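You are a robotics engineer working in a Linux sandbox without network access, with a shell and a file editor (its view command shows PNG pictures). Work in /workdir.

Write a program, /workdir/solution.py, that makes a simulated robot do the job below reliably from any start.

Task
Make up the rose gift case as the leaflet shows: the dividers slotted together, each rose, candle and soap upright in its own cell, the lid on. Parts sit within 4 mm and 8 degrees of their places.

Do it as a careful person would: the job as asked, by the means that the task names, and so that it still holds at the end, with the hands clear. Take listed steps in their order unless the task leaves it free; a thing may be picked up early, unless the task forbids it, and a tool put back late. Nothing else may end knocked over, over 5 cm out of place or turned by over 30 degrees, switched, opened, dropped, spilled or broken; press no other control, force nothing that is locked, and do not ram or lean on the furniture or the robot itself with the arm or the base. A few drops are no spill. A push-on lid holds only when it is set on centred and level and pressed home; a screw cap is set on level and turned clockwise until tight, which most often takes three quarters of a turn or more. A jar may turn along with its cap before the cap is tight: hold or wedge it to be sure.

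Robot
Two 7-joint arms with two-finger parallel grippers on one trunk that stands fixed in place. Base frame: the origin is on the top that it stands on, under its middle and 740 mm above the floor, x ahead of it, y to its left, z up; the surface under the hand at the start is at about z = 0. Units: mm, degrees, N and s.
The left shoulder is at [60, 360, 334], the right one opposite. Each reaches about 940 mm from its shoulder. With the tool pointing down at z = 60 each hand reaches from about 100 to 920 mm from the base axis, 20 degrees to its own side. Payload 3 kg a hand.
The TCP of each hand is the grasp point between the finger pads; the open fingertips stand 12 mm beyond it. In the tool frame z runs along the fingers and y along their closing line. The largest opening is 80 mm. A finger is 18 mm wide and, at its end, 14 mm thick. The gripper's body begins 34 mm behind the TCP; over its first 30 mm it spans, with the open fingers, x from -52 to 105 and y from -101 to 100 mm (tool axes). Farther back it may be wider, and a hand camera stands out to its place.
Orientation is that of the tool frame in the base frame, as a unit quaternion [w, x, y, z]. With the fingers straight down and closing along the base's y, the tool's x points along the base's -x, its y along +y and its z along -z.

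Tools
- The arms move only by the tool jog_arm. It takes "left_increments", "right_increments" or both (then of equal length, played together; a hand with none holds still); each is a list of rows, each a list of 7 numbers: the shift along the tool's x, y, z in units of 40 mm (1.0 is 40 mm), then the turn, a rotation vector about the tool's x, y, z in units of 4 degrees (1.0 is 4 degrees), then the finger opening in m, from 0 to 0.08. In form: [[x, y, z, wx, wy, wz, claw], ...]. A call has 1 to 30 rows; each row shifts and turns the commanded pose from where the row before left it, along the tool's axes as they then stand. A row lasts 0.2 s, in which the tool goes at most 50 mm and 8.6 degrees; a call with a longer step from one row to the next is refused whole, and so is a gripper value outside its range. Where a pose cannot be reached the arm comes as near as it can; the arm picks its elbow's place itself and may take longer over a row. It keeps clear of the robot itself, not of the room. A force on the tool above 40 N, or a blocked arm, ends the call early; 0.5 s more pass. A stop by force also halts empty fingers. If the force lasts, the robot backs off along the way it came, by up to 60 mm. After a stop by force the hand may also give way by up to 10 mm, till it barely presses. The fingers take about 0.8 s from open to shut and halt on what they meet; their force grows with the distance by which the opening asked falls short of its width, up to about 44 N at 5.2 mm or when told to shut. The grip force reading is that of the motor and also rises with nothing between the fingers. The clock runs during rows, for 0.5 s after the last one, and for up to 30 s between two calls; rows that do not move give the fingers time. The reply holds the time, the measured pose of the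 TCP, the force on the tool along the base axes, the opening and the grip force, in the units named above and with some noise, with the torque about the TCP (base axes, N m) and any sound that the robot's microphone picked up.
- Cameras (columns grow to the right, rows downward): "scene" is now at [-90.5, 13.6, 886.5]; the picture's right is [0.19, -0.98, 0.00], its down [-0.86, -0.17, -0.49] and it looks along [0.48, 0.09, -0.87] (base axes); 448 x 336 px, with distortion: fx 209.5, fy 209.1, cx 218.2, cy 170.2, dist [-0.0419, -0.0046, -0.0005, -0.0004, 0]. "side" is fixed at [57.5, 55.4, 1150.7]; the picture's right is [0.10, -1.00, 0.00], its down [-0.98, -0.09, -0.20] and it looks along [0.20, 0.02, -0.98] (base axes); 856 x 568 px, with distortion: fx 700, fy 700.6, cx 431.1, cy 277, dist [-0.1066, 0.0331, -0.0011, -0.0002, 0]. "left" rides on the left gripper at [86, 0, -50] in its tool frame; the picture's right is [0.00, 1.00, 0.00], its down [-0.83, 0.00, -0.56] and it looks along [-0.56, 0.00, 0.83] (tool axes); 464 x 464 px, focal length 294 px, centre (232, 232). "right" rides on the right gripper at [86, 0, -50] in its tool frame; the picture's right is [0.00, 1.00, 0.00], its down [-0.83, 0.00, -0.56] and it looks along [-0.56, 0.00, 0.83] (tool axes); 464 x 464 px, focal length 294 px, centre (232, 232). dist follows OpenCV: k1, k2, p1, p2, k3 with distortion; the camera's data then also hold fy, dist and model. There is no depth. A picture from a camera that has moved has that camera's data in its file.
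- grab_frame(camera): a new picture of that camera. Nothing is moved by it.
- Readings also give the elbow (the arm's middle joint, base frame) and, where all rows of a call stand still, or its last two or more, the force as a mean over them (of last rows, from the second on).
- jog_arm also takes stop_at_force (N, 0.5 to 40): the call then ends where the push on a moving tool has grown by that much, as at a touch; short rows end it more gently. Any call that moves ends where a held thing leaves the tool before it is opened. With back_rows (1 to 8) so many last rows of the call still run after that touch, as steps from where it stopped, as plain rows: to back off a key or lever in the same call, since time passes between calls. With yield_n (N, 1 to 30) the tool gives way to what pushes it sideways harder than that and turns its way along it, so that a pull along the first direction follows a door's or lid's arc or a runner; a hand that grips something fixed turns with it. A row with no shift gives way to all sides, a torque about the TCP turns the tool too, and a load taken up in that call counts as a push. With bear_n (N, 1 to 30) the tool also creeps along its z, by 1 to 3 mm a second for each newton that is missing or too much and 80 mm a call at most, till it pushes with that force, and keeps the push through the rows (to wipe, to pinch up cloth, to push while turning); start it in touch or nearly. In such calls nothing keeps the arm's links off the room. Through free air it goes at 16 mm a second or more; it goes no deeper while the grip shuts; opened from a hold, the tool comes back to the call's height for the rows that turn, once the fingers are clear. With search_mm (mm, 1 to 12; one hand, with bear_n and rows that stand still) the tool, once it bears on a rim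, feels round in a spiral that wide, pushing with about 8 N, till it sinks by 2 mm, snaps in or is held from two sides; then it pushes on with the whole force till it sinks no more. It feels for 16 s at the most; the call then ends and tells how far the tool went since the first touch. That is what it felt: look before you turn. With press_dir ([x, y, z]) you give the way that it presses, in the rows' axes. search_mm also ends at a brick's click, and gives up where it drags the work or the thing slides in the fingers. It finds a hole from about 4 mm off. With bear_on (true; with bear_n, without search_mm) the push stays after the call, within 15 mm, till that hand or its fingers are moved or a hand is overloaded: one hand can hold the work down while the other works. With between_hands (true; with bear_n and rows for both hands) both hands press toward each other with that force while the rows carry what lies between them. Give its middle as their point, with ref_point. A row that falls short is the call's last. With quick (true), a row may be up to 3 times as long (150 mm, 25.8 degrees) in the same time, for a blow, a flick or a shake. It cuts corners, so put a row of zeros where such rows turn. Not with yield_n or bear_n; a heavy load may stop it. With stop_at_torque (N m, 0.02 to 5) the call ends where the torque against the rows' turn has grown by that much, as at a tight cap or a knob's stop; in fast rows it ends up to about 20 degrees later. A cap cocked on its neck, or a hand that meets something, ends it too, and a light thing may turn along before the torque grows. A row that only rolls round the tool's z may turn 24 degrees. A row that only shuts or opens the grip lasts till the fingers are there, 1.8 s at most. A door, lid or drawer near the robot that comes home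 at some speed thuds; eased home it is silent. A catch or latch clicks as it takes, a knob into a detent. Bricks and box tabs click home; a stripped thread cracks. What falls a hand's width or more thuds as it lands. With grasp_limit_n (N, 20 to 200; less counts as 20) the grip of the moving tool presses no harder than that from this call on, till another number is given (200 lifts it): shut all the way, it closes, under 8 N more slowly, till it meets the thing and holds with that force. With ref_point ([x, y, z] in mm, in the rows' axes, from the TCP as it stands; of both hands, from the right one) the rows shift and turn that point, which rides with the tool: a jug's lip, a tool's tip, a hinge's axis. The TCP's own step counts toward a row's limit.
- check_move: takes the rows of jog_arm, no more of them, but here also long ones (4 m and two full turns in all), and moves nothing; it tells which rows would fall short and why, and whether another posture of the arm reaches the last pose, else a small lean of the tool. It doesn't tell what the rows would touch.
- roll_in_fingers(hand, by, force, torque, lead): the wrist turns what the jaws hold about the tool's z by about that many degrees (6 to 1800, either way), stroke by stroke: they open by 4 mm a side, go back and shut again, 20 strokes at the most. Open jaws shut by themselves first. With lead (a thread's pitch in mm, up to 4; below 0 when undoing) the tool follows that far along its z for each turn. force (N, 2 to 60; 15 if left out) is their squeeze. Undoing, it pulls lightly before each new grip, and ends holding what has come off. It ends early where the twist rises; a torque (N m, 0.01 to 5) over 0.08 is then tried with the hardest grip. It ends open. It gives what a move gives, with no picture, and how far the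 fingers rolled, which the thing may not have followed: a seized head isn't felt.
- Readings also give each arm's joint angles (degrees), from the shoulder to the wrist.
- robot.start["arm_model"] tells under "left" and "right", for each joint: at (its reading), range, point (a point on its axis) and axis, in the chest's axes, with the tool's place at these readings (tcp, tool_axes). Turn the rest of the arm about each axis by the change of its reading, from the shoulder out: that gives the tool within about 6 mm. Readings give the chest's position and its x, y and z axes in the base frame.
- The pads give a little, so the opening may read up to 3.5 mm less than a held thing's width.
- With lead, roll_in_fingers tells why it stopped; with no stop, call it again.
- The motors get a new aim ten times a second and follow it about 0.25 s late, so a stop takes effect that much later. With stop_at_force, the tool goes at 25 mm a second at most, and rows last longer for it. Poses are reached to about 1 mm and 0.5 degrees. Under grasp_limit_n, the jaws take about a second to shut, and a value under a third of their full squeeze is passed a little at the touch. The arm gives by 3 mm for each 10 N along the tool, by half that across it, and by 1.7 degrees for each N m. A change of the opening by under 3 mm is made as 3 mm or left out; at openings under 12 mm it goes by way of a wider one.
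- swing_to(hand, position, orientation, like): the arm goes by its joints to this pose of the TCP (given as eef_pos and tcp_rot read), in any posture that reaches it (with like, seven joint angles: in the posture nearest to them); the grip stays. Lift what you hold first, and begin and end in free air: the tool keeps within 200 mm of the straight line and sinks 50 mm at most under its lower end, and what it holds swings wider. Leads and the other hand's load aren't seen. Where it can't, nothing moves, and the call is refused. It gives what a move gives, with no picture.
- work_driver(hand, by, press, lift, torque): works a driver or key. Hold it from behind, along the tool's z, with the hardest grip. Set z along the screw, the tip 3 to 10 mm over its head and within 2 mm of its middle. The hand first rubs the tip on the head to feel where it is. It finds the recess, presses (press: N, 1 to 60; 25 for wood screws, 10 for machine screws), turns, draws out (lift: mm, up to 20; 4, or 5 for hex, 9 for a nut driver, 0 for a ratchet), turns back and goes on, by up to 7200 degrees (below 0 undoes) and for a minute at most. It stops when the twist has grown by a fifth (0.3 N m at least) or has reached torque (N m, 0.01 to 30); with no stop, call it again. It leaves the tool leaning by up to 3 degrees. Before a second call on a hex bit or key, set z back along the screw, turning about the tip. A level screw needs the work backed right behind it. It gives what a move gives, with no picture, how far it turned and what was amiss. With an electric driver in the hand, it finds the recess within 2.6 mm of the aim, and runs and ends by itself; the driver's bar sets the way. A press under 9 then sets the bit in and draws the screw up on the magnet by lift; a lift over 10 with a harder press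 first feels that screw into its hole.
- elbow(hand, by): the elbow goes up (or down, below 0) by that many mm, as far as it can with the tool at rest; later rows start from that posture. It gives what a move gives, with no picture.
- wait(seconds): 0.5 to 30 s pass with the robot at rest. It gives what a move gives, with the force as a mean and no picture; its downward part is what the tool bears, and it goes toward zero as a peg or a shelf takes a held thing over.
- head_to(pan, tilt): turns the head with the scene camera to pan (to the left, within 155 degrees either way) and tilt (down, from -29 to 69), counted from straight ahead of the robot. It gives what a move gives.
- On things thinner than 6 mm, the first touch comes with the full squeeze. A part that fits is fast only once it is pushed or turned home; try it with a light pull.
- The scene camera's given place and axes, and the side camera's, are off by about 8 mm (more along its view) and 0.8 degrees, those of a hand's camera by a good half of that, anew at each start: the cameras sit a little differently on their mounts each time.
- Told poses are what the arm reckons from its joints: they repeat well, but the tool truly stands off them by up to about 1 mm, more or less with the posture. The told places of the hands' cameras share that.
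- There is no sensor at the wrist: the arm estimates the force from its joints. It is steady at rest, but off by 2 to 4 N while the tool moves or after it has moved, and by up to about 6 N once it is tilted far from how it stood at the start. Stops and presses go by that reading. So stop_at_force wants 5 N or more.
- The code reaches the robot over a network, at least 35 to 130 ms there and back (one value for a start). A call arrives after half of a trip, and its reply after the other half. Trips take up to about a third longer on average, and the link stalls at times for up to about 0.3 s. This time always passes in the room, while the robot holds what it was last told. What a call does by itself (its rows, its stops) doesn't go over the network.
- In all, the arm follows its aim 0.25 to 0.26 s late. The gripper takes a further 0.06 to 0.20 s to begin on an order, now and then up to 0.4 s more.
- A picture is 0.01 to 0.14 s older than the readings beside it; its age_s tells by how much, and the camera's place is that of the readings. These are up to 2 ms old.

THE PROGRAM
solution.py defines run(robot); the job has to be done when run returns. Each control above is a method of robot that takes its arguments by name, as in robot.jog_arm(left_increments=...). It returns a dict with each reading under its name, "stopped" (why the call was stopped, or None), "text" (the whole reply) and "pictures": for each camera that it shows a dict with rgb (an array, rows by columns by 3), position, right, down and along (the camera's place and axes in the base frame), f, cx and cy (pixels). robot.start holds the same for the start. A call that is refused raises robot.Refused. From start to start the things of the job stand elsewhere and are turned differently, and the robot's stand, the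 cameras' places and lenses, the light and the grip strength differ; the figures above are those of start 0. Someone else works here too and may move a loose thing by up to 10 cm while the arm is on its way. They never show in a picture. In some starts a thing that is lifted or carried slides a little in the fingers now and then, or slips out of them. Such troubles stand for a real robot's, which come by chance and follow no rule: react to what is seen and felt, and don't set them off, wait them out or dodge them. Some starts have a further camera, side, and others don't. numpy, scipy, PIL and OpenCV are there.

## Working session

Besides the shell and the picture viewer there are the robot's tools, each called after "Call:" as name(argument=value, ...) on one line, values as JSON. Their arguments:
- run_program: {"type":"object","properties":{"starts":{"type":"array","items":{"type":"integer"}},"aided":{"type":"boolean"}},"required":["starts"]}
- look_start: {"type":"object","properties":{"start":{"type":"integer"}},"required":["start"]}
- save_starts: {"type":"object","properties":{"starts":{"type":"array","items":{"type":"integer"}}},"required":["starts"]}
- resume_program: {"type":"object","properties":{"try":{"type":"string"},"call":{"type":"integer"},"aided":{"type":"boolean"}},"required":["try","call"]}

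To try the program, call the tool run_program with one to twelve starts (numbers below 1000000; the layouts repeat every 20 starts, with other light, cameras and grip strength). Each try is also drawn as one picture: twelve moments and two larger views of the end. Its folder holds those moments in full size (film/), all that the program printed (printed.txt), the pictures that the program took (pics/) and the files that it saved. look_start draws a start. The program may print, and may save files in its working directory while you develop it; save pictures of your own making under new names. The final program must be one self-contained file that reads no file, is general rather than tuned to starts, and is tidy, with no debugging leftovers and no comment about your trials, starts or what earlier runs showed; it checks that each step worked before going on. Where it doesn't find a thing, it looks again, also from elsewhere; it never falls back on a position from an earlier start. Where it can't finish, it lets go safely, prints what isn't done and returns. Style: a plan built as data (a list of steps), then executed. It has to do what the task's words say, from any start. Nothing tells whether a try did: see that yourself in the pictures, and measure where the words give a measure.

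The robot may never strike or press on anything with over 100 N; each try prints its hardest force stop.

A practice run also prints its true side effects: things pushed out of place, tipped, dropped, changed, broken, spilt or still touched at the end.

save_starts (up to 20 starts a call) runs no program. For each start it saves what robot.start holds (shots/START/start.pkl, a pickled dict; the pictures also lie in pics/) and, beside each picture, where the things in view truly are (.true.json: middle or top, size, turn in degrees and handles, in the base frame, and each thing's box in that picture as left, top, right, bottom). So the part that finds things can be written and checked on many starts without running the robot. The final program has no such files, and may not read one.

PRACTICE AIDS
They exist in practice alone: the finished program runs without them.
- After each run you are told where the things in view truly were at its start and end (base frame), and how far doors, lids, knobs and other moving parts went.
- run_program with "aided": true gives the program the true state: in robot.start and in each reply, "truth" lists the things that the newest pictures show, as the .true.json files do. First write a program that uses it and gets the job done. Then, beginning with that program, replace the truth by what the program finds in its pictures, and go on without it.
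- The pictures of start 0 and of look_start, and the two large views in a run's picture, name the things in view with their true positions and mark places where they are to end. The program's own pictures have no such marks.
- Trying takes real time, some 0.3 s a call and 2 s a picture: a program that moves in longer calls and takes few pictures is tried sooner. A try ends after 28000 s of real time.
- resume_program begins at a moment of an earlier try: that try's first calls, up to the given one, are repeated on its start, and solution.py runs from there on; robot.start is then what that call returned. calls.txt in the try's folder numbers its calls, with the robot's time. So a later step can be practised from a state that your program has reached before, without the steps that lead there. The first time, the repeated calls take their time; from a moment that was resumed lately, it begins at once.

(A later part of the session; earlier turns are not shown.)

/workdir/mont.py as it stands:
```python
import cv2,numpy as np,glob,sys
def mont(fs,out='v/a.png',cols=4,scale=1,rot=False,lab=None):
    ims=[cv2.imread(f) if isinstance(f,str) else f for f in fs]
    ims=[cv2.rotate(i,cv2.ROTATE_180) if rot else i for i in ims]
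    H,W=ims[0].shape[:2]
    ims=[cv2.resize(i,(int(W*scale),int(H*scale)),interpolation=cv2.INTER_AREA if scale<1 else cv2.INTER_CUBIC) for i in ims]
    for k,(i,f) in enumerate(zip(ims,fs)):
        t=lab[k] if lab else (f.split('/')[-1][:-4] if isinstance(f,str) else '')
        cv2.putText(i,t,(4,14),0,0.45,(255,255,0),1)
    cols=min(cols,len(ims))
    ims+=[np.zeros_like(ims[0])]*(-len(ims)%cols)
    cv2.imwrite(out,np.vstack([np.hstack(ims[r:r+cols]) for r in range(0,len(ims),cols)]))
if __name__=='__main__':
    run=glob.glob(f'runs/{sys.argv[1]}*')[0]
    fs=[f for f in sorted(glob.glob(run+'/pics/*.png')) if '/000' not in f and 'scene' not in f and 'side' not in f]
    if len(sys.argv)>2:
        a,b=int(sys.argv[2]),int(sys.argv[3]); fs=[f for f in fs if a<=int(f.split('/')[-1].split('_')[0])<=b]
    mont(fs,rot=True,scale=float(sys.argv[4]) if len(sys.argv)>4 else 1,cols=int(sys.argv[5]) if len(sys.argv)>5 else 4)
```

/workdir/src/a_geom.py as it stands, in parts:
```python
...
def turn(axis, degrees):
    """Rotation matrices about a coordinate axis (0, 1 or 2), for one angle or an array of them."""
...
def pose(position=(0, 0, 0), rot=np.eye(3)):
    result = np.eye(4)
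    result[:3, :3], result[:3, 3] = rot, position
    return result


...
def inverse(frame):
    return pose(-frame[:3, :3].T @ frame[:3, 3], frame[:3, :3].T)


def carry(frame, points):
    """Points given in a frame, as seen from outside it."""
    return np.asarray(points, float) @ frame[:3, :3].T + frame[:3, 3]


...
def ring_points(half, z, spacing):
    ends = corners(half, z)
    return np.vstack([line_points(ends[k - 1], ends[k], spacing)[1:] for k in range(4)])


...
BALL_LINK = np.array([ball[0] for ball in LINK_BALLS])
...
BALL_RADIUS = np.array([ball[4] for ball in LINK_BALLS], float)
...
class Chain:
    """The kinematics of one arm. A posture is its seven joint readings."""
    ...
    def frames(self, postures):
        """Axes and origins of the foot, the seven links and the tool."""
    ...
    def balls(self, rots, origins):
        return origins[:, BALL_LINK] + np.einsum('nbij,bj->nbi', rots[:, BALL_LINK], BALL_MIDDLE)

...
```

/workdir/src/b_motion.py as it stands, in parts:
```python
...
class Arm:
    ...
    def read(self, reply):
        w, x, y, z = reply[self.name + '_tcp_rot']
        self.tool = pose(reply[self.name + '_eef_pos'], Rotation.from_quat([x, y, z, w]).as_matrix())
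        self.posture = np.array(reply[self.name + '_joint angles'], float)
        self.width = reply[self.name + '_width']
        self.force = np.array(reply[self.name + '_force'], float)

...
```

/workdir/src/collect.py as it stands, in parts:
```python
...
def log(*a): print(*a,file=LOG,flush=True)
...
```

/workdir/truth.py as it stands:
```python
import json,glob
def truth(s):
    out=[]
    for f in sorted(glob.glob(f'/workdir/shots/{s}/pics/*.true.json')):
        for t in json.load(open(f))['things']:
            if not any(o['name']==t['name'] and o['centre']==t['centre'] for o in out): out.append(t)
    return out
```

View /workdir/start0/pics/000_side.png

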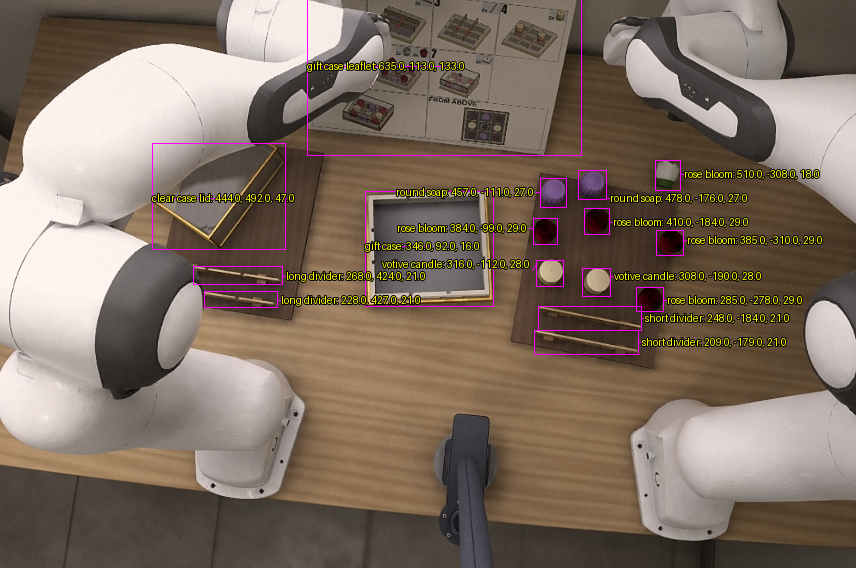

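View /workdir/runs/006_start1/film.png

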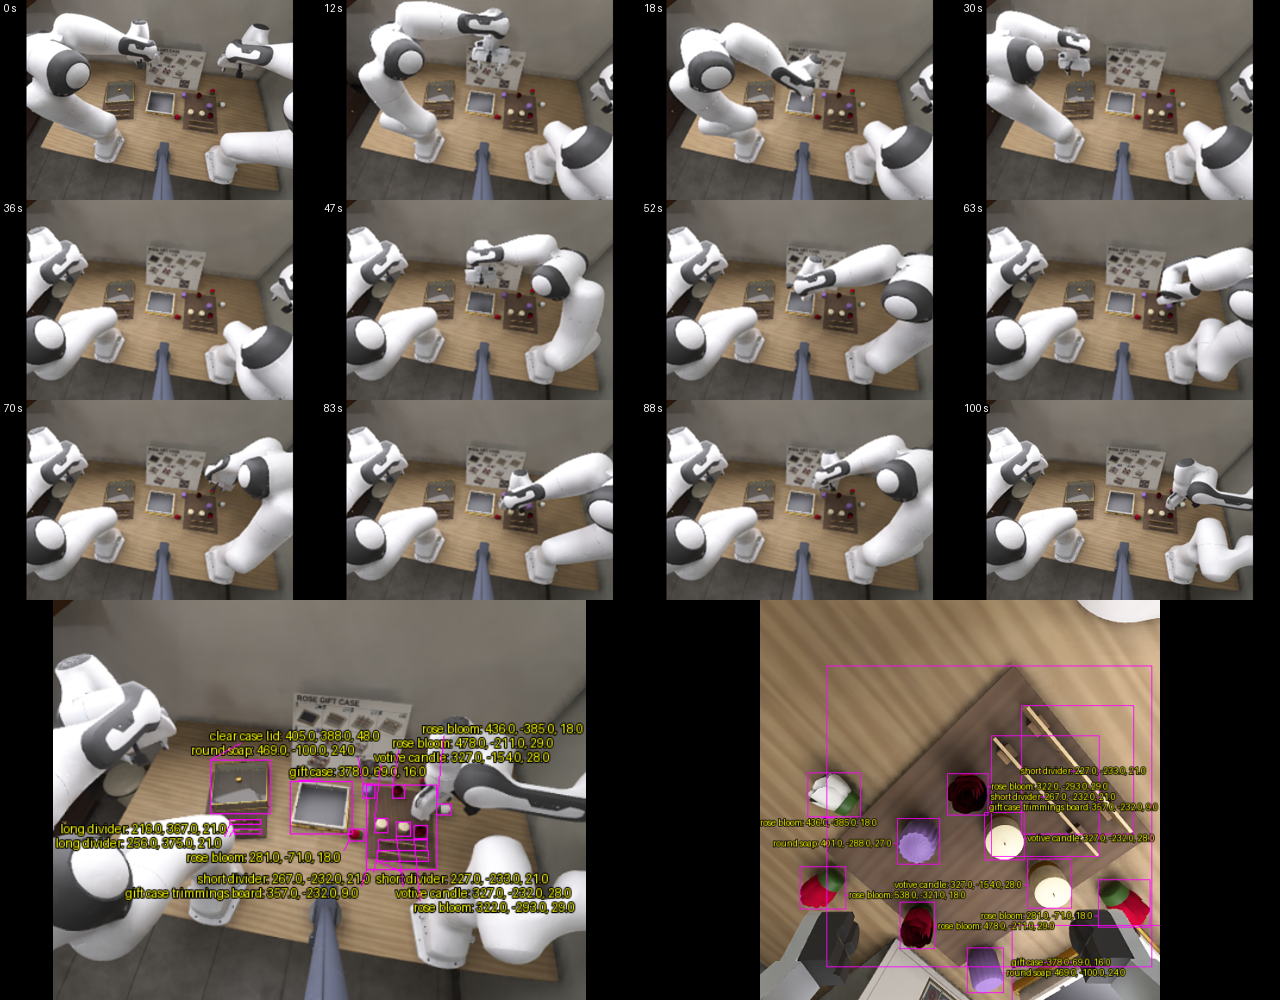

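```bash
cd /workdir && ls runs/ runs/006_start1 runs/006_start1/film && cat runs/006_start1/log.txt | tail -12; python3 -c "
from truth import truth
for s in range(20):
    T=truth(s)
    print(s,[(t['name'][:9],[round(v) for v in t['centre']],round(t['yaw'])) for t in T if not any(k in t['name'] for k in('rose','candle','soap','divider'))])
"
```

```text
runs/:
002_start8
003_start1
004_start1
005_start13
005_start8
006_start0
006_start1
006_start10
006_start11
006_start14
006_start15
006_start17
006_start18
006_start2
006_start4
006_start5
006_start9

runs/006_start1:
calls.txt
film
film.png
log.txt
pics
printed.txt
solution.py

runs/006_start1/film:
00_0s.png
01_12s.png
02_18s.png
03_30s.png
04_36s.png
05_47s.png
06_52s.png
07_63s.png
08_70s.png
09_83s.png
10_88s.png
11_100s.png
  ## swing_to right 57.7 [376.5, 65.2, 167.6] [45.4, 17.1, 9.4, 119.9, -7.8, 57.3, -10.5] [ 48.  17.   7. 120.  -7.  57. -11.] 
  ## swing_to right 63.2 [406.7, -245.5, 138.8] [81.5, -1.4, -49.1, 154.8, 122.5, -6.1, 55.6] [ 98.  -1. -67. 154. 127.  -6.  50.] 
  ## swing_to right 64.8 [314.2, -292.8, 115.3] [105.3, -4.2, -76.6, 158.9, 146.1, -15.9, 60.5] [106.  -4. -78. 159. 147. -16.  59.] 
  ## swing_to right 70.1 [533.0, -318.6, 104.2] [42.5, 16.1, -35.0, 140.9, 21.2, 28.4, 19.4] [ 44.  16. -36. 141.  22.  28.  19.] 
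  ## swing_to right 73.8 [298.7, -60.1, 102.1] [36.3, 7.6, 13.0, 147.1, 6.0, 43.4, 14.2] [ 36.   8.  13. 147.   6.  43.  14.] 
  ## swing_to right 77.7 [444.4, -390.9, 103.9] [-18.2, 4.8, 12.3, 151.7, 6.4, 34.3, 18.6] [-22.   5.  16. 152.   6.  34.  19.] 
  ## swing_to right 81.2 [335.0, -148.9, 113.8] [18.7, -2.4, 18.9, 158.8, 3.8, 34.1, 4.1] [ 19.  -3.  19. 159.   4.  34.   4.] 
  ## jog_arm right 84.2 [344.9, -222.0, 112.5] [13.1, -3.0, 13.4, 158.9, -0.7, 42.4, -3.0] 3 
  ## swing_to right 87.3 [478.3, -93.9, 109.5] [24.4, 18.2, 7.8, 129.3, -2.7, 44.8, 4.2] [ 25.  18.   7. 129.  -2.  45.   4.] 
  ## swing_to right 90.5 [413.5, -281.2, 113.1] [13.6, 1.2, 0.0, 153.9, -6.5, 38.6, -10.6] [ 18.   1.  -5. 154.  -6.  39. -11.] 
  ## swing_to right 95.6 [246.8, -203.9, 168.2] [119.3, -65.2, -74.1, 162.8, -62.0, 98.7, 11.2] [117. -60. -72. 163. -60.  94.   9.] 
  ## swing_to right 100.1 [325.1, -284.1, 215.5] [89.3, -69.5, -66.6, 159.3, -57.3, 96.3, 23.1] [ 30. -80. -52. 153. -51.  97.  49.] stopped (right hand): the arm was blocked (forearm on something outside); the commanded pose is now the measured one
0 [('gift case', [346, 92, 16], 98), ('clear cas', [444, 492, 47], -118), ('gift case', [635, 113, 133], -92)]
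1 [('gift case', [378, 69, 16], -89), ('clear cas', [405, 388, 48], -76), ('gift case', [633, 10, 133], -89)]
2 [('gift case', [382, -26, 16], -170), ('clear cas', [366, 339, 48], -79), ('gift case', [627, -5, 133], -91)]
3 [('gift case', [309, -58, 16], -61), ('clear cas', [372, 263, 48], -89), ('gift case', [620, -75, 133], -90)]
4 [('gift case', [352, -18, 16], 163), ('clear cas', [384, 315, 48], -99), ('gift case', [623, -38, 133], -90)]
5 [('gift case', [356, -122, 16], 144), ('clear cas', [387, 258, 48], 163), ('gift case', [629, -166, 133], -91)]
6 [('gift case', [313, 50, 16], -4), ('clear cas', [419, 441, 46], 78), ('gift case', [627, 14, 133], -90)]
7 [('gift case', [389, -7, 16], 6), ('clear cas', [387, 253, 48], -87), ('gift case', [624, 6, 133], -90)]
8 [('gift case', [370, -70, 16], 1), ('clear cas', [445, 310, 46], 101), ('gift case', [637, -50, 133], -90)]
9 [('gift case', [312, 38, 16], 82), ('clear cas', [386, 393, 46], -5), ('gift case', [586, -4, 133], -91)]
10 [('gift case', [317, 53, 16], 90), ('clear cas', [413, 318, 48], -90), ('gift case', [640, 76, 133], -91)]
11 [('gift case', [348, 11, 16], 114), ('clear cas', [394, 379, 48], 91), ('gift case', [343, -286, 9], -89)]
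12 [('gift case', [356, -48, 16], -2), ('clear cas', [373, 360, 48], 102), ('gift case', [638, -34, 133], -89)]
13 [('gift case', [234, 5, 16], 104), ('clear cas', [375, 386, 47], 53), ('gift case', [589, 10, 133], -91)]
14 [('gift case', [388, 103, 16], -15), ('clear cas', [488, 456, 46], -81), ('gift case', [635, 55, 133], -90)]
15 [('gift case', [321, 4, 16], 5), ('clear cas', [403, 359, 47], 151), ('gift case', [622, -74, 133], -91)]
16 [('gift case', [350, 55, 16], -90), ('clear cas', [366, 296, 48], 7), ('gift case', [635, 55, 133], -90)]
17 [('gift case', [376, 53, 16], -83), ('clear cas', [387, 354, 48], -74), ('gift case', [633, 45, 133], -90)]
18 [('gift case', [259, 66, 16], -158), ('clear cas', [393, 403, 48], -104), ('gift case', [622, 34, 133], -90)]
19 [('gift case', [332, 98, 16], 71), ('clear cas', [432, 461, 47], -83), ('gift case', [635, 55, 133], -90)]
```

```bash
cd /workdir && cat > e2.py <<'E'
import pickle,json
exec(open('src/a_geom.py').read())
for s,q in ((1,[89.3,-69.5,-66.6,159.3,-57.3,96.3,23.1]),(17,[96,-73.9,-68.9,161,-61.3,99.9,19.7])):
    S=pickle.load(open(f'shots/{s}/start.pkl','rb'))
    ch=Chain(S['arm_model']['right'],S['chest position'])
    b=ch.balls(*ch.frames(q))[0]
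    k=(b[:,1]-BALL_RADIUS).argmin(); print(s,b[k],BALL_LINK[k],(b[:,1]-BALL_RADIUS).min())
print(json.load(open('shots/1/pics/000_scene.true.json')).keys())
print(json.load(open('shots/1/pics/000_scene.true.json')))
E
python3 e2.py; python3 -c "
from mont import mont
mont([f'shots/{s}/pics/000_scene.png' for s in range(20)],cols=5,scale=.75,lab=[str(s) for s in range(20)])"
```

```text
1 [ 156.71108106 -665.64415519  422.15793214] 4 -718.6441551946793
17 [ 191.19584691 -659.42637315  394.29185522] 4 -712.426373151315
dict_keys(['time_s', 'things'])
{'time_s': 0.0, 'things': [{'name': 'gift case', 'centre': [378.0, 69.0, 16.0], 'size': [208.0, 190.0, 31.0], 'yaw': -89.0, 'tilt': 0, 'foot_top_z': [0.0, 31.0], 'box': [200, 152, 251, 196]}, {'name': 'long divider', 'centre': [216.0, 367.0, 21.0], 'size': [186.0, 3.0, 26.0], 'yaw': -78.0, 'tilt': 0, 'foot_top_z': [8.0, 34.0], 'box': [148, 192, 174, 196]}, {'name': 'short divider', 'centre': [227.0, -233.0, 21.0], 'size': [168.0, 3.0, 26.0], 'yaw': -90.0, 'tilt': 0, 'foot_top_z': [8.0, 34.0], 'box': [272, 210, 315, 219]}, {'name': 'long divider', 'centre': [256.0, 375.0, 21.0], 'size': [186.0, 3.0, 26.0], 'yaw': -78.0, 'tilt': 0, 'foot_top_z': [8.0, 34.0], 'box': [130, 184, 174, 189]}, {'name': 'short divider', 'centre': [267.0, -232.0, 21.0], 'size': [168.0, 3.0, 26.0], 'yaw': -90.0, 'tilt': 0, 'foot_top_z': [8.0, 34.0], 'box': [273, 201, 315, 210]}, {'name': 'votive candle', 'centre': [327.0, -154.0, 28.0], 'size': [38.0, 37.0, 40.0], 'yaw': -90.0, 'tilt': 0, 'foot_top_z': [8.0, 48.0], 'box': [270, 183, 281, 195]}, {'name': 'votive candle', 'centre': [327.0, -232.0, 28.0], 'size': [38.0, 37.0, 40.0], 'yaw': -90.0, 'tilt': 0, 'foot_top_z': [8.0, 48.0], 'box': [289, 186, 300, 198]}, {'name': 'rose bloom', 'centre': [322.0, -293.0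, 29.0], 'size': [41.0, 40.0, 42.0], 'yaw': 83.0, 'tilt': 0, 'foot_top_z': [8.0, 50.0], 'box': [303, 189, 315, 200]}, {'name': 'rose bloom', 'centre': [538.0, -321.0, 18.0], 'size': [41.0, 40.0, 42.0], 'yaw': 89.0, 'tilt': 78, 'foot_top_z': [-6.0, 43.0], 'box': [309, 149, 317, 160]}, {'name': 'rose bloom', 'centre': [478.0, -211.0, 29.0], 'size': [41.0, 40.0, 42.0], 'yaw': -105.0, 'tilt': 0, 'foot_top_z': [8.0, 50.0], 'box': [286, 155, 295, 166]}, {'name': 'rose bloom', 'centre': [281.0, -71.0, 18.0], 'size': [41.0, 40.0, 42.0], 'yaw': 1.0, 'tilt': 78, 'foot_top_z': [-6.0, 42.0], 'box': [248, 192, 261, 202]}, {'name': 'round soap', 'centre': [469.0, -100.0, 24.0], 'size': [41.0, 40.0, 38.0], 'yaw': 111.0, 'tilt': 21, 'foot_top_z': [-3.0, 51.0], 'box': [260, 154, 270, 166]}, {'name': 'round soap', 'centre': [401.0, -288.0, 27.0], 'size': [41.0, 40.0, 38.0], 'yaw': -1.0, 'tilt': 0, 'foot_top_z': [8.0, 46.0], 'box': [301, 173, 312, 184]}, {'name': 'rose bloom', 'centre': [436.0, -385.0, 18.0], 'size': [41.0, 40.0, 42.0], 'yaw': 178.0, 'tilt': 78, 'foot_top_z': [-13.0, 48.0], 'box': [322, 171, 334, 180]}, {'name': 'clear case lid', 'centre': [405.0, 388.0, 48.0], 'size': [206.0, 188.0, 80.0], 'yaw': -76.0, 'tilt': 0, 'foot_top_z': [8.0, 88.0], 'box': [132, 134, 182, 179]}, {'name': 'gift case leaflet', 'centre': [633.0, 10.0, 133.0], 'size': [420.0, 193.0, 265.0], 'yaw': -89.0, 'tilt': 0, 'foot_top_z': [0.0, 265.0], 'box': [201, 80, 302, 153]}]}
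```

View /workdir/v/a.png

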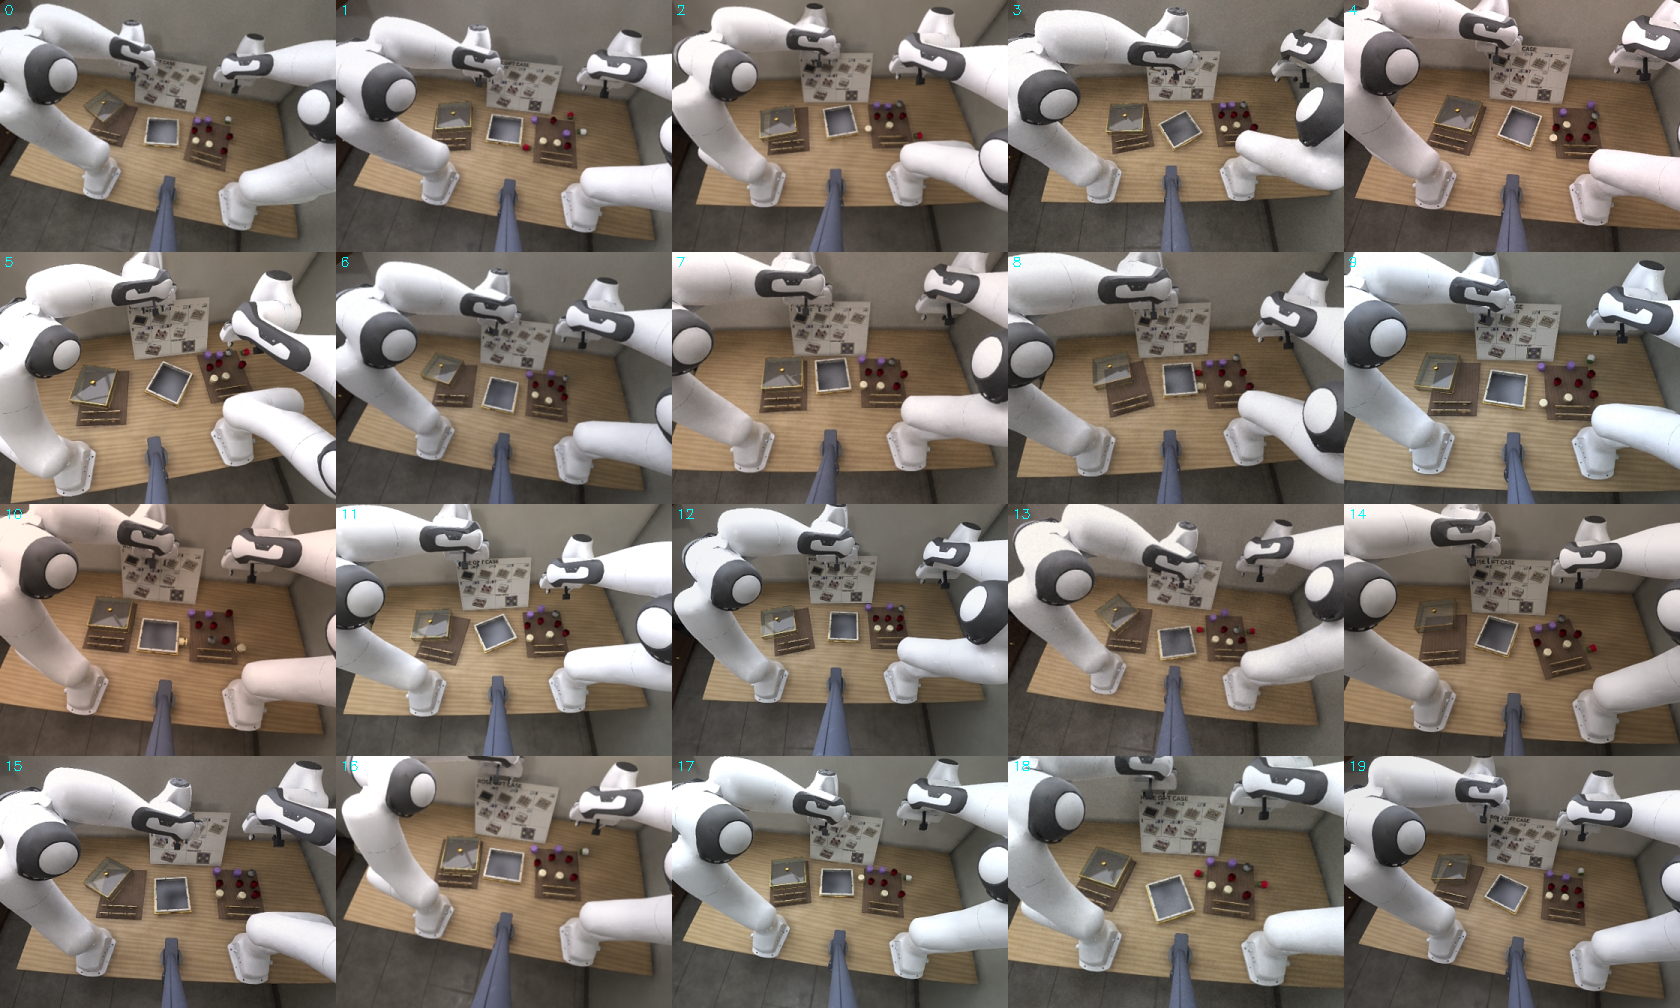

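```bash
cd /workdir && cat > e2.py <<'E'
import pickle,json
exec(open('src/a_geom.py').read())
from mont import mont
ims=[];S_=[0,1,5,3,8,14,17,15]
for s in S_:
    S=pickle.load(open(f'shots/{s}/start.pkl','rb'));p=S['pictures']['scene']
    X,Y=np.meshgrid(np.arange(900,-200,-4.),np.arange(1000,-1000,-4.),indexing='ij')
    P=np.stack([X,Y,0*X],-1)-p['position'];L=P@np.array([p['right'],p['down'],p['along']]).T
    K=np.array([[p['f'],0,p['cx']],[0,p.get('fy',p['f']),p['cy']],[0,0,1]])
    uv=cv2.projectPoints(L.reshape(-1,3),np.zeros(3),np.zeros(3),K,np.array(p['dist'],float))[0].reshape(*X.shape,2).astype('f4')
    im=cv2.remap(p['rgb'],uv[...,0],uv[...,1],1)[...,::-1].copy()
    for y in(-800,-700,700,800): im[::4,int((1000-y)/4)]=(255,255,0)
    for x in(700,800): im[int((900-x)/4),::4]=(255,255,0)
    ims.append(im)
mont(ims,cols=3,lab=[str(s) for s in S_])
E
python3 e2.py
```

```text
(no output)
```

View /workdir/v/a.png

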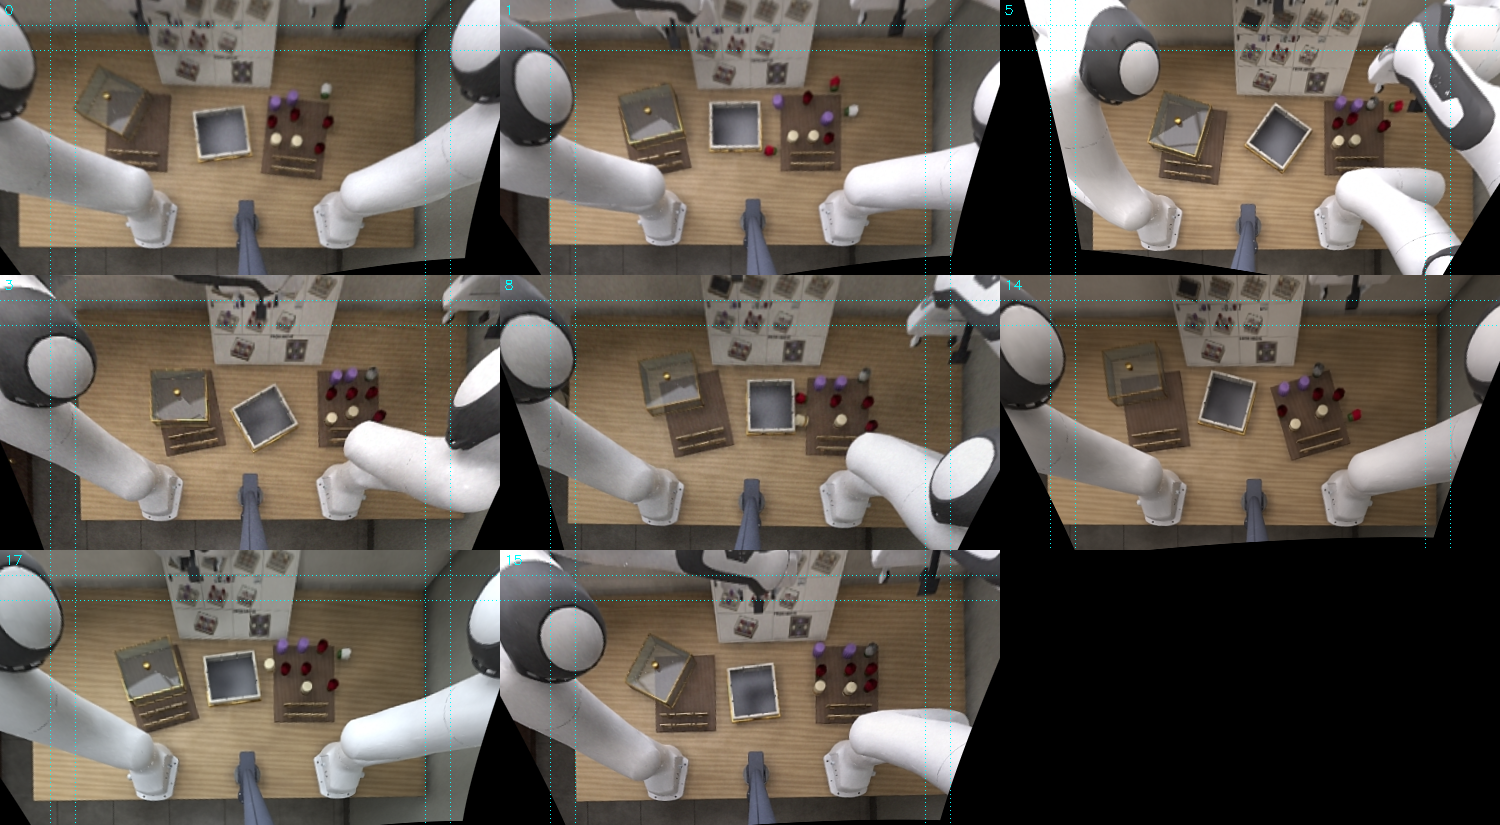

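```bash
cd /workdir && cat > show.py <<'E'
import pickle,sys
from mont import mont
# show.py tag runs... 
tag=sys.argv[1];sc=float(sys.argv[2]);cols=int(sys.argv[3]);ims=[];lab=[]
for r in sys.argv[4:]:
    D=pickle.load(open(f'runs/{r}/data.pkl','rb'))
    for k,d in enumerate(D['data']):
        if d['tag'] in tag.split(','): ims.append(d['pic']['rgb'][...,::-1].copy());lab.append(f"{r[4:]} {k} {d['hand']}")
mont(ims,cols=cols,scale=sc,lab=lab)
E
python3 show.py divider,lid 1 4 006_start0 006_start10 006_start14
```

```text
(no output)
```

View /workdir/v/a.png

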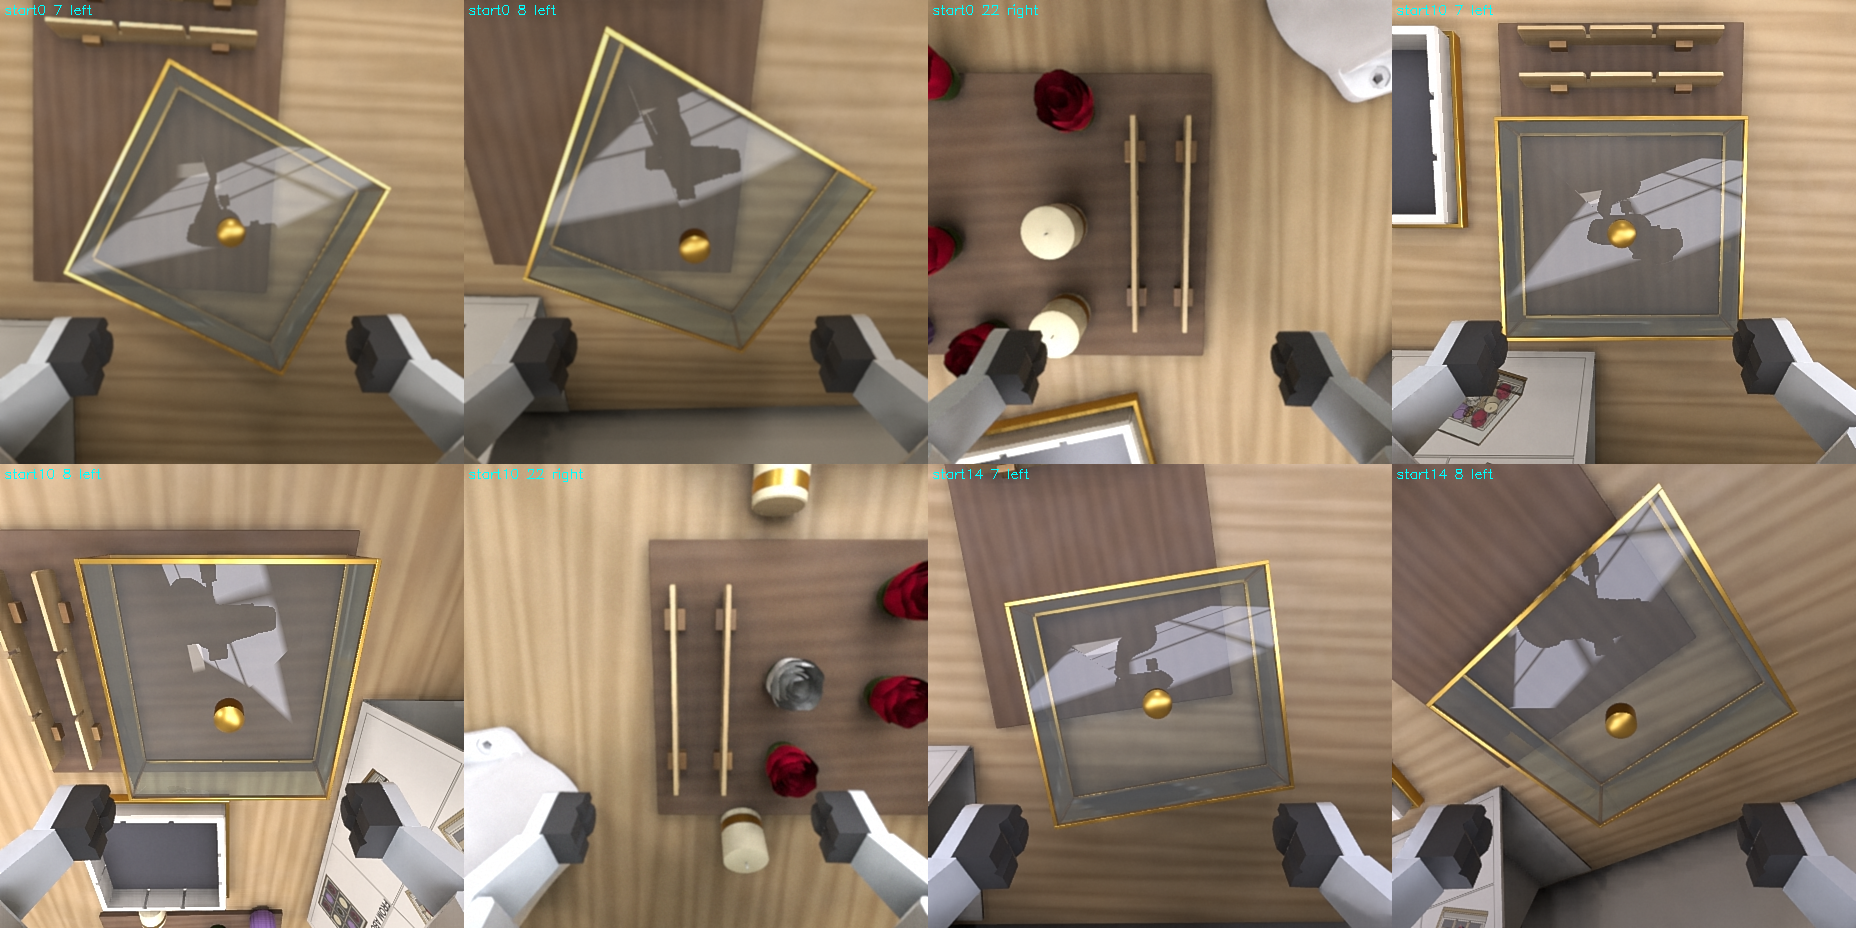

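```bash
cd /workdir && cat > e2.py <<'E'
import pickle,json,glob
exec(open('src/a_geom.py').read())
from mont import mont
ims=[];lab=[]
for r in sorted(glob.glob('runs/00[56]*/data.pkl')):
    D=pickle.load(open(r,'rb'))
    for t in D['truth']:
        if t['tilt']>10:
            best=None
            for d in D['data']:
                p=d['pic'];L=np.array([p['right'],p['down'],p['along']])@(np.array(t['centre'])-p['position'])
                uv=L[:2]/L[2]*294+232
                if 0<L[2]<260 and abs(uv-232).max()<100 and(best is None or L[2]<best[0]): best=(L[2],uv,p)
            if best:
                z,uv,p=best;k=200/(70*294/z)
                M=np.array([[k,0,100-k*uv[0]],[0,k,100-k*uv[1]]]);ims.append(cv2.warpAffine(p['rgb'][...,::-1],M,(200,200),flags=cv2.INTER_CUBIC));lab.append(r.split('start')[1][:-9]+f" t{t['tilt']} z{t['centre'][2]}")
mont(ims,cols=8,lab=lab)
E
python3 e2.py
```

```text
(no output)
```

View /workdir/v/a.png

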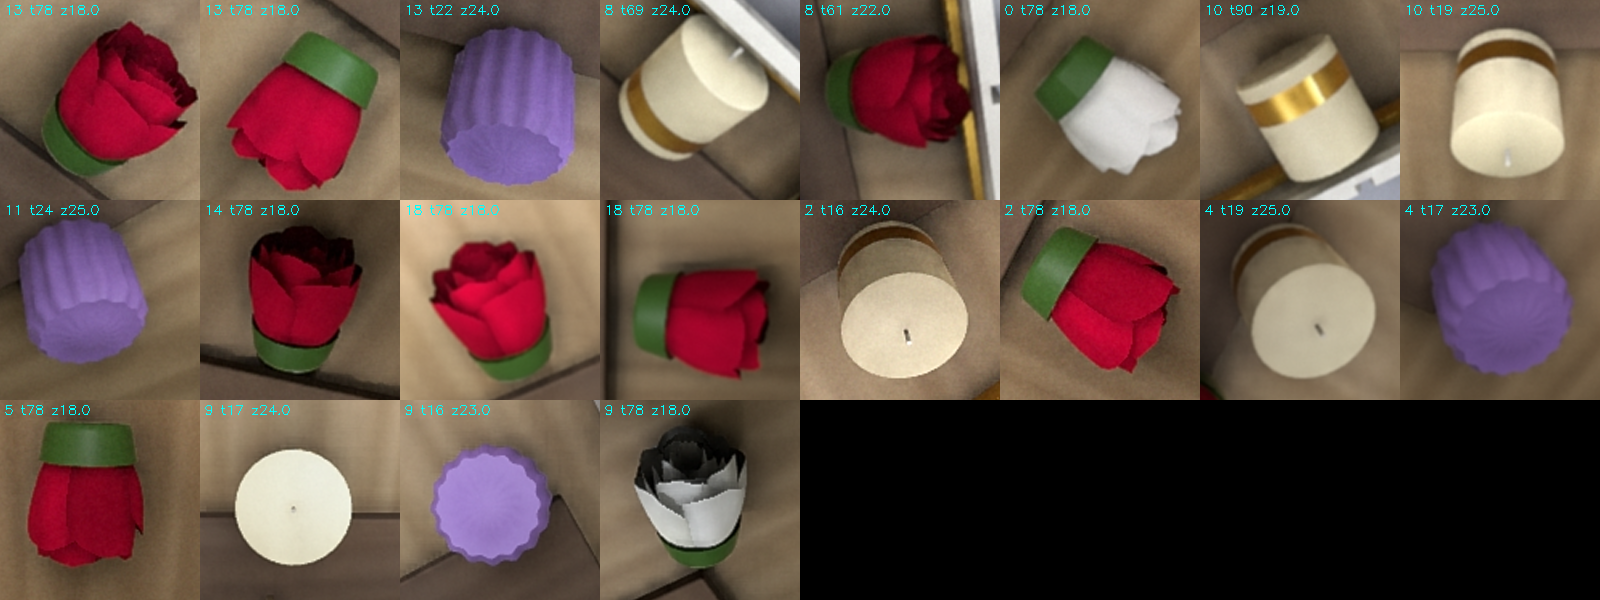

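```bash
cd /workdir && cat > e2.py <<'E'
import pickle,json,glob
exec(open('src/a_geom.py').read())
from mont import mont
def cam(p): return pose(p['position'],np.array([p['right'],p['down'],p['along']]).T)
def proj(p,P):
    L=carry(inverse(cam(p)),P);return L[...,:2]/L[...,2:]*294+231.5
ims=[];lab=[];raw=[]
for r in sorted(glob.glob('runs/00[56]*/data.pkl')):
    D=pickle.load(open(r,'rb'))
    c=[t for t in D['truth'] if t['name']=='gift case'][0]
    V=[d for d in D['data'] if d['hand']=='right']
    W=pose([*c['centre'][:2],0],turn(2,c['yaw']));px=[]
    for d in V:
        if d['tag']=='case':
            uv=proj(d['pic'],carry(W,ring_points((93.5,84.5),31,3))).round().astype(int);uv=uv[((uv>0)&(uv<463)).all(1)]
            q=d['pic']['rgb'][uv[:,1],uv[:,0]].astype(float);q=q[q[:,2]>np.percentile(q[:,2],60)];px.append(np.median(q,0))
    wb=np.median(np.array(px)/np.array(px)[:,1:2],0)
    d=V[1];im=cv2.GaussianBlur(d['pic']['rgb'].astype('f4'),(0,0),.8)
    # finger metal
    f=np.median(np.vstack([im[405:420,10:25].reshape(-1,3),im[405:420,-25:-10].reshape(-1,3)]),0)
    w=np.median(im[:300].reshape(-1,3),0)
    print(r[5:-9],np.array(px).round().tolist(),wb.round(3),'finger',(f/f[1]).round(3),f[1].round(),'wood',(w/w[1]).round(3),(w/w[1]/wb).round(3))
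    im=im/wb+4
    a=np.log(im[...,0]/im[...,1]);b=np.log(im[...,2]/im[...,1])
    vis=np.dstack([128+b*250,np.full_like(a,128),128+a*400]).clip(0,255).astype('u1')
    ims.append(vis);raw.append(d['pic']['rgb'][...,::-1].copy());lab.append(r[9:-9])
mont(raw[:4]+ims[:4]+ims[4:8],cols=4,lab=lab[:4]+lab[:8],scale=.9)
E
python3 e2.py
```

```text
005_start13 [[254.0, 254.0, 254.0], [254.0, 254.0, 255.0], [255.0, 255.0, 255.0], [173.0, 174.0, 176.0], [255.0, 255.0, 255.0]] [1. 1. 1.] finger [0.956 1.    1.053] 222.0 wood [1.1  1.   0.85] [1.1  1.   0.85]
005_start8 [[244.0, 242.0, 234.0], [254.0, 255.0, 255.0], [255.0, 253.0, 248.0], [191.0, 173.0, 150.0], [255.0, 255.0, 255.0]] [1.008 1.    0.978] finger [0.991 1.    1.013] 129.0 wood [1.107 1.    0.805] [1.098 1.    0.823]
006_start0 [[225.0, 219.0, 212.0], [255.0, 254.0, 252.0], [236.0, 233.0, 227.0], [252.0, 250.0, 245.0]] [1.01  1.    0.977] finger [0.985 1.    0.995] 164.0 wood [1.204 1.    0.747] [1.192 1.    0.764]
006_start10 [[254.0, 253.0, 250.0], [255.0, 255.0, 254.0], [255.0, 255.0, 254.0], [254.0, 254.0, 254.0]] [1.    1.    0.996] finger [0.97  1.    1.003] 163.0 wood [1.177 1.    0.764] [1.177 1.    0.767]
006_start11 [[182.0, 177.0, 168.0], [240.0, 242.0, 235.0], [206.0, 203.0, 192.0], [234.0, 234.0, 226.0]] [1.007 1.    0.959] finger [0.992 1.    0.984] 129.0 wood [1.168 1.    0.746] [1.159 1.    0.778]
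006_start14 [[255.0, 254.0, 245.0], [233.0, 227.0, 218.0], [234.0, 225.0, 214.0], [219.0, 211.0, 201.0]] [1.032 1.    0.956] finger [0.995 1.    0.984] 154.0 wood [1.221 1.    0.736] [1.183 1.    0.769]
006_start15 [[237.0, 232.0, 228.0], [250.0, 247.0, 245.0], [254.0, 253.0, 251.0], [241.0, 234.0, 230.0]] [1.017 1.    0.987] finger [1.029 1.    0.978] 91.0 wood [1.183 1.    0.817] [1.163 1.    0.827]
006_start18 [[239.0, 237.0, 232.0], [230.0, 229.0, 221.0], [242.0, 241.0, 237.0], [242.0, 241.0, 238.0]] [1.004 1.    0.981] finger [0.978 1.    1.001] 151.0 wood [1.196 1.    0.755] [1.191 1.    0.77 ]
006_start2 [[252.0, 250.0, 244.0], [254.0, 246.0, 240.0], [255.0, 255.0, 255.0], [246.0, 239.0, 234.0]] [1.019 1.    0.977] finger [1.027 1.    1.002] 140.0 wood [1.202 1.    0.771] [1.18  1.    0.789]
006_start4 [[191.0, 186.0, 181.0], [204.0, 200.0, 193.0], [129.0, 125.0, 122.0], [223.0, 221.0, 216.0]] [1.025 1.    0.973] finger [0.996 1.    1.017] 126.0 wood [1.187 1.    0.777] [1.158 1.    0.799]
006_start5 [[234.0, 224.0, 213.0], [248.0, 238.0, 228.0], [210.0, 200.0, 190.0], [225.0, 217.0, 207.0]] [1.044 1.    0.952] finger [1.037 1.    0.971] 130.0 wood [1.158 1.    0.796] [1.109 1.    0.836]
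006_start9 [[218.0, 214.0, 209.0], [244.0, 245.0, 232.0], [203.0, 194.0, 185.0], [239.0, 239.0, 236.0]] [1.007 1.    0.964] finger [1.001 1.    0.991] 101.0 wood [1.178 1.    0.774] [1.17  1.    0.803]
```

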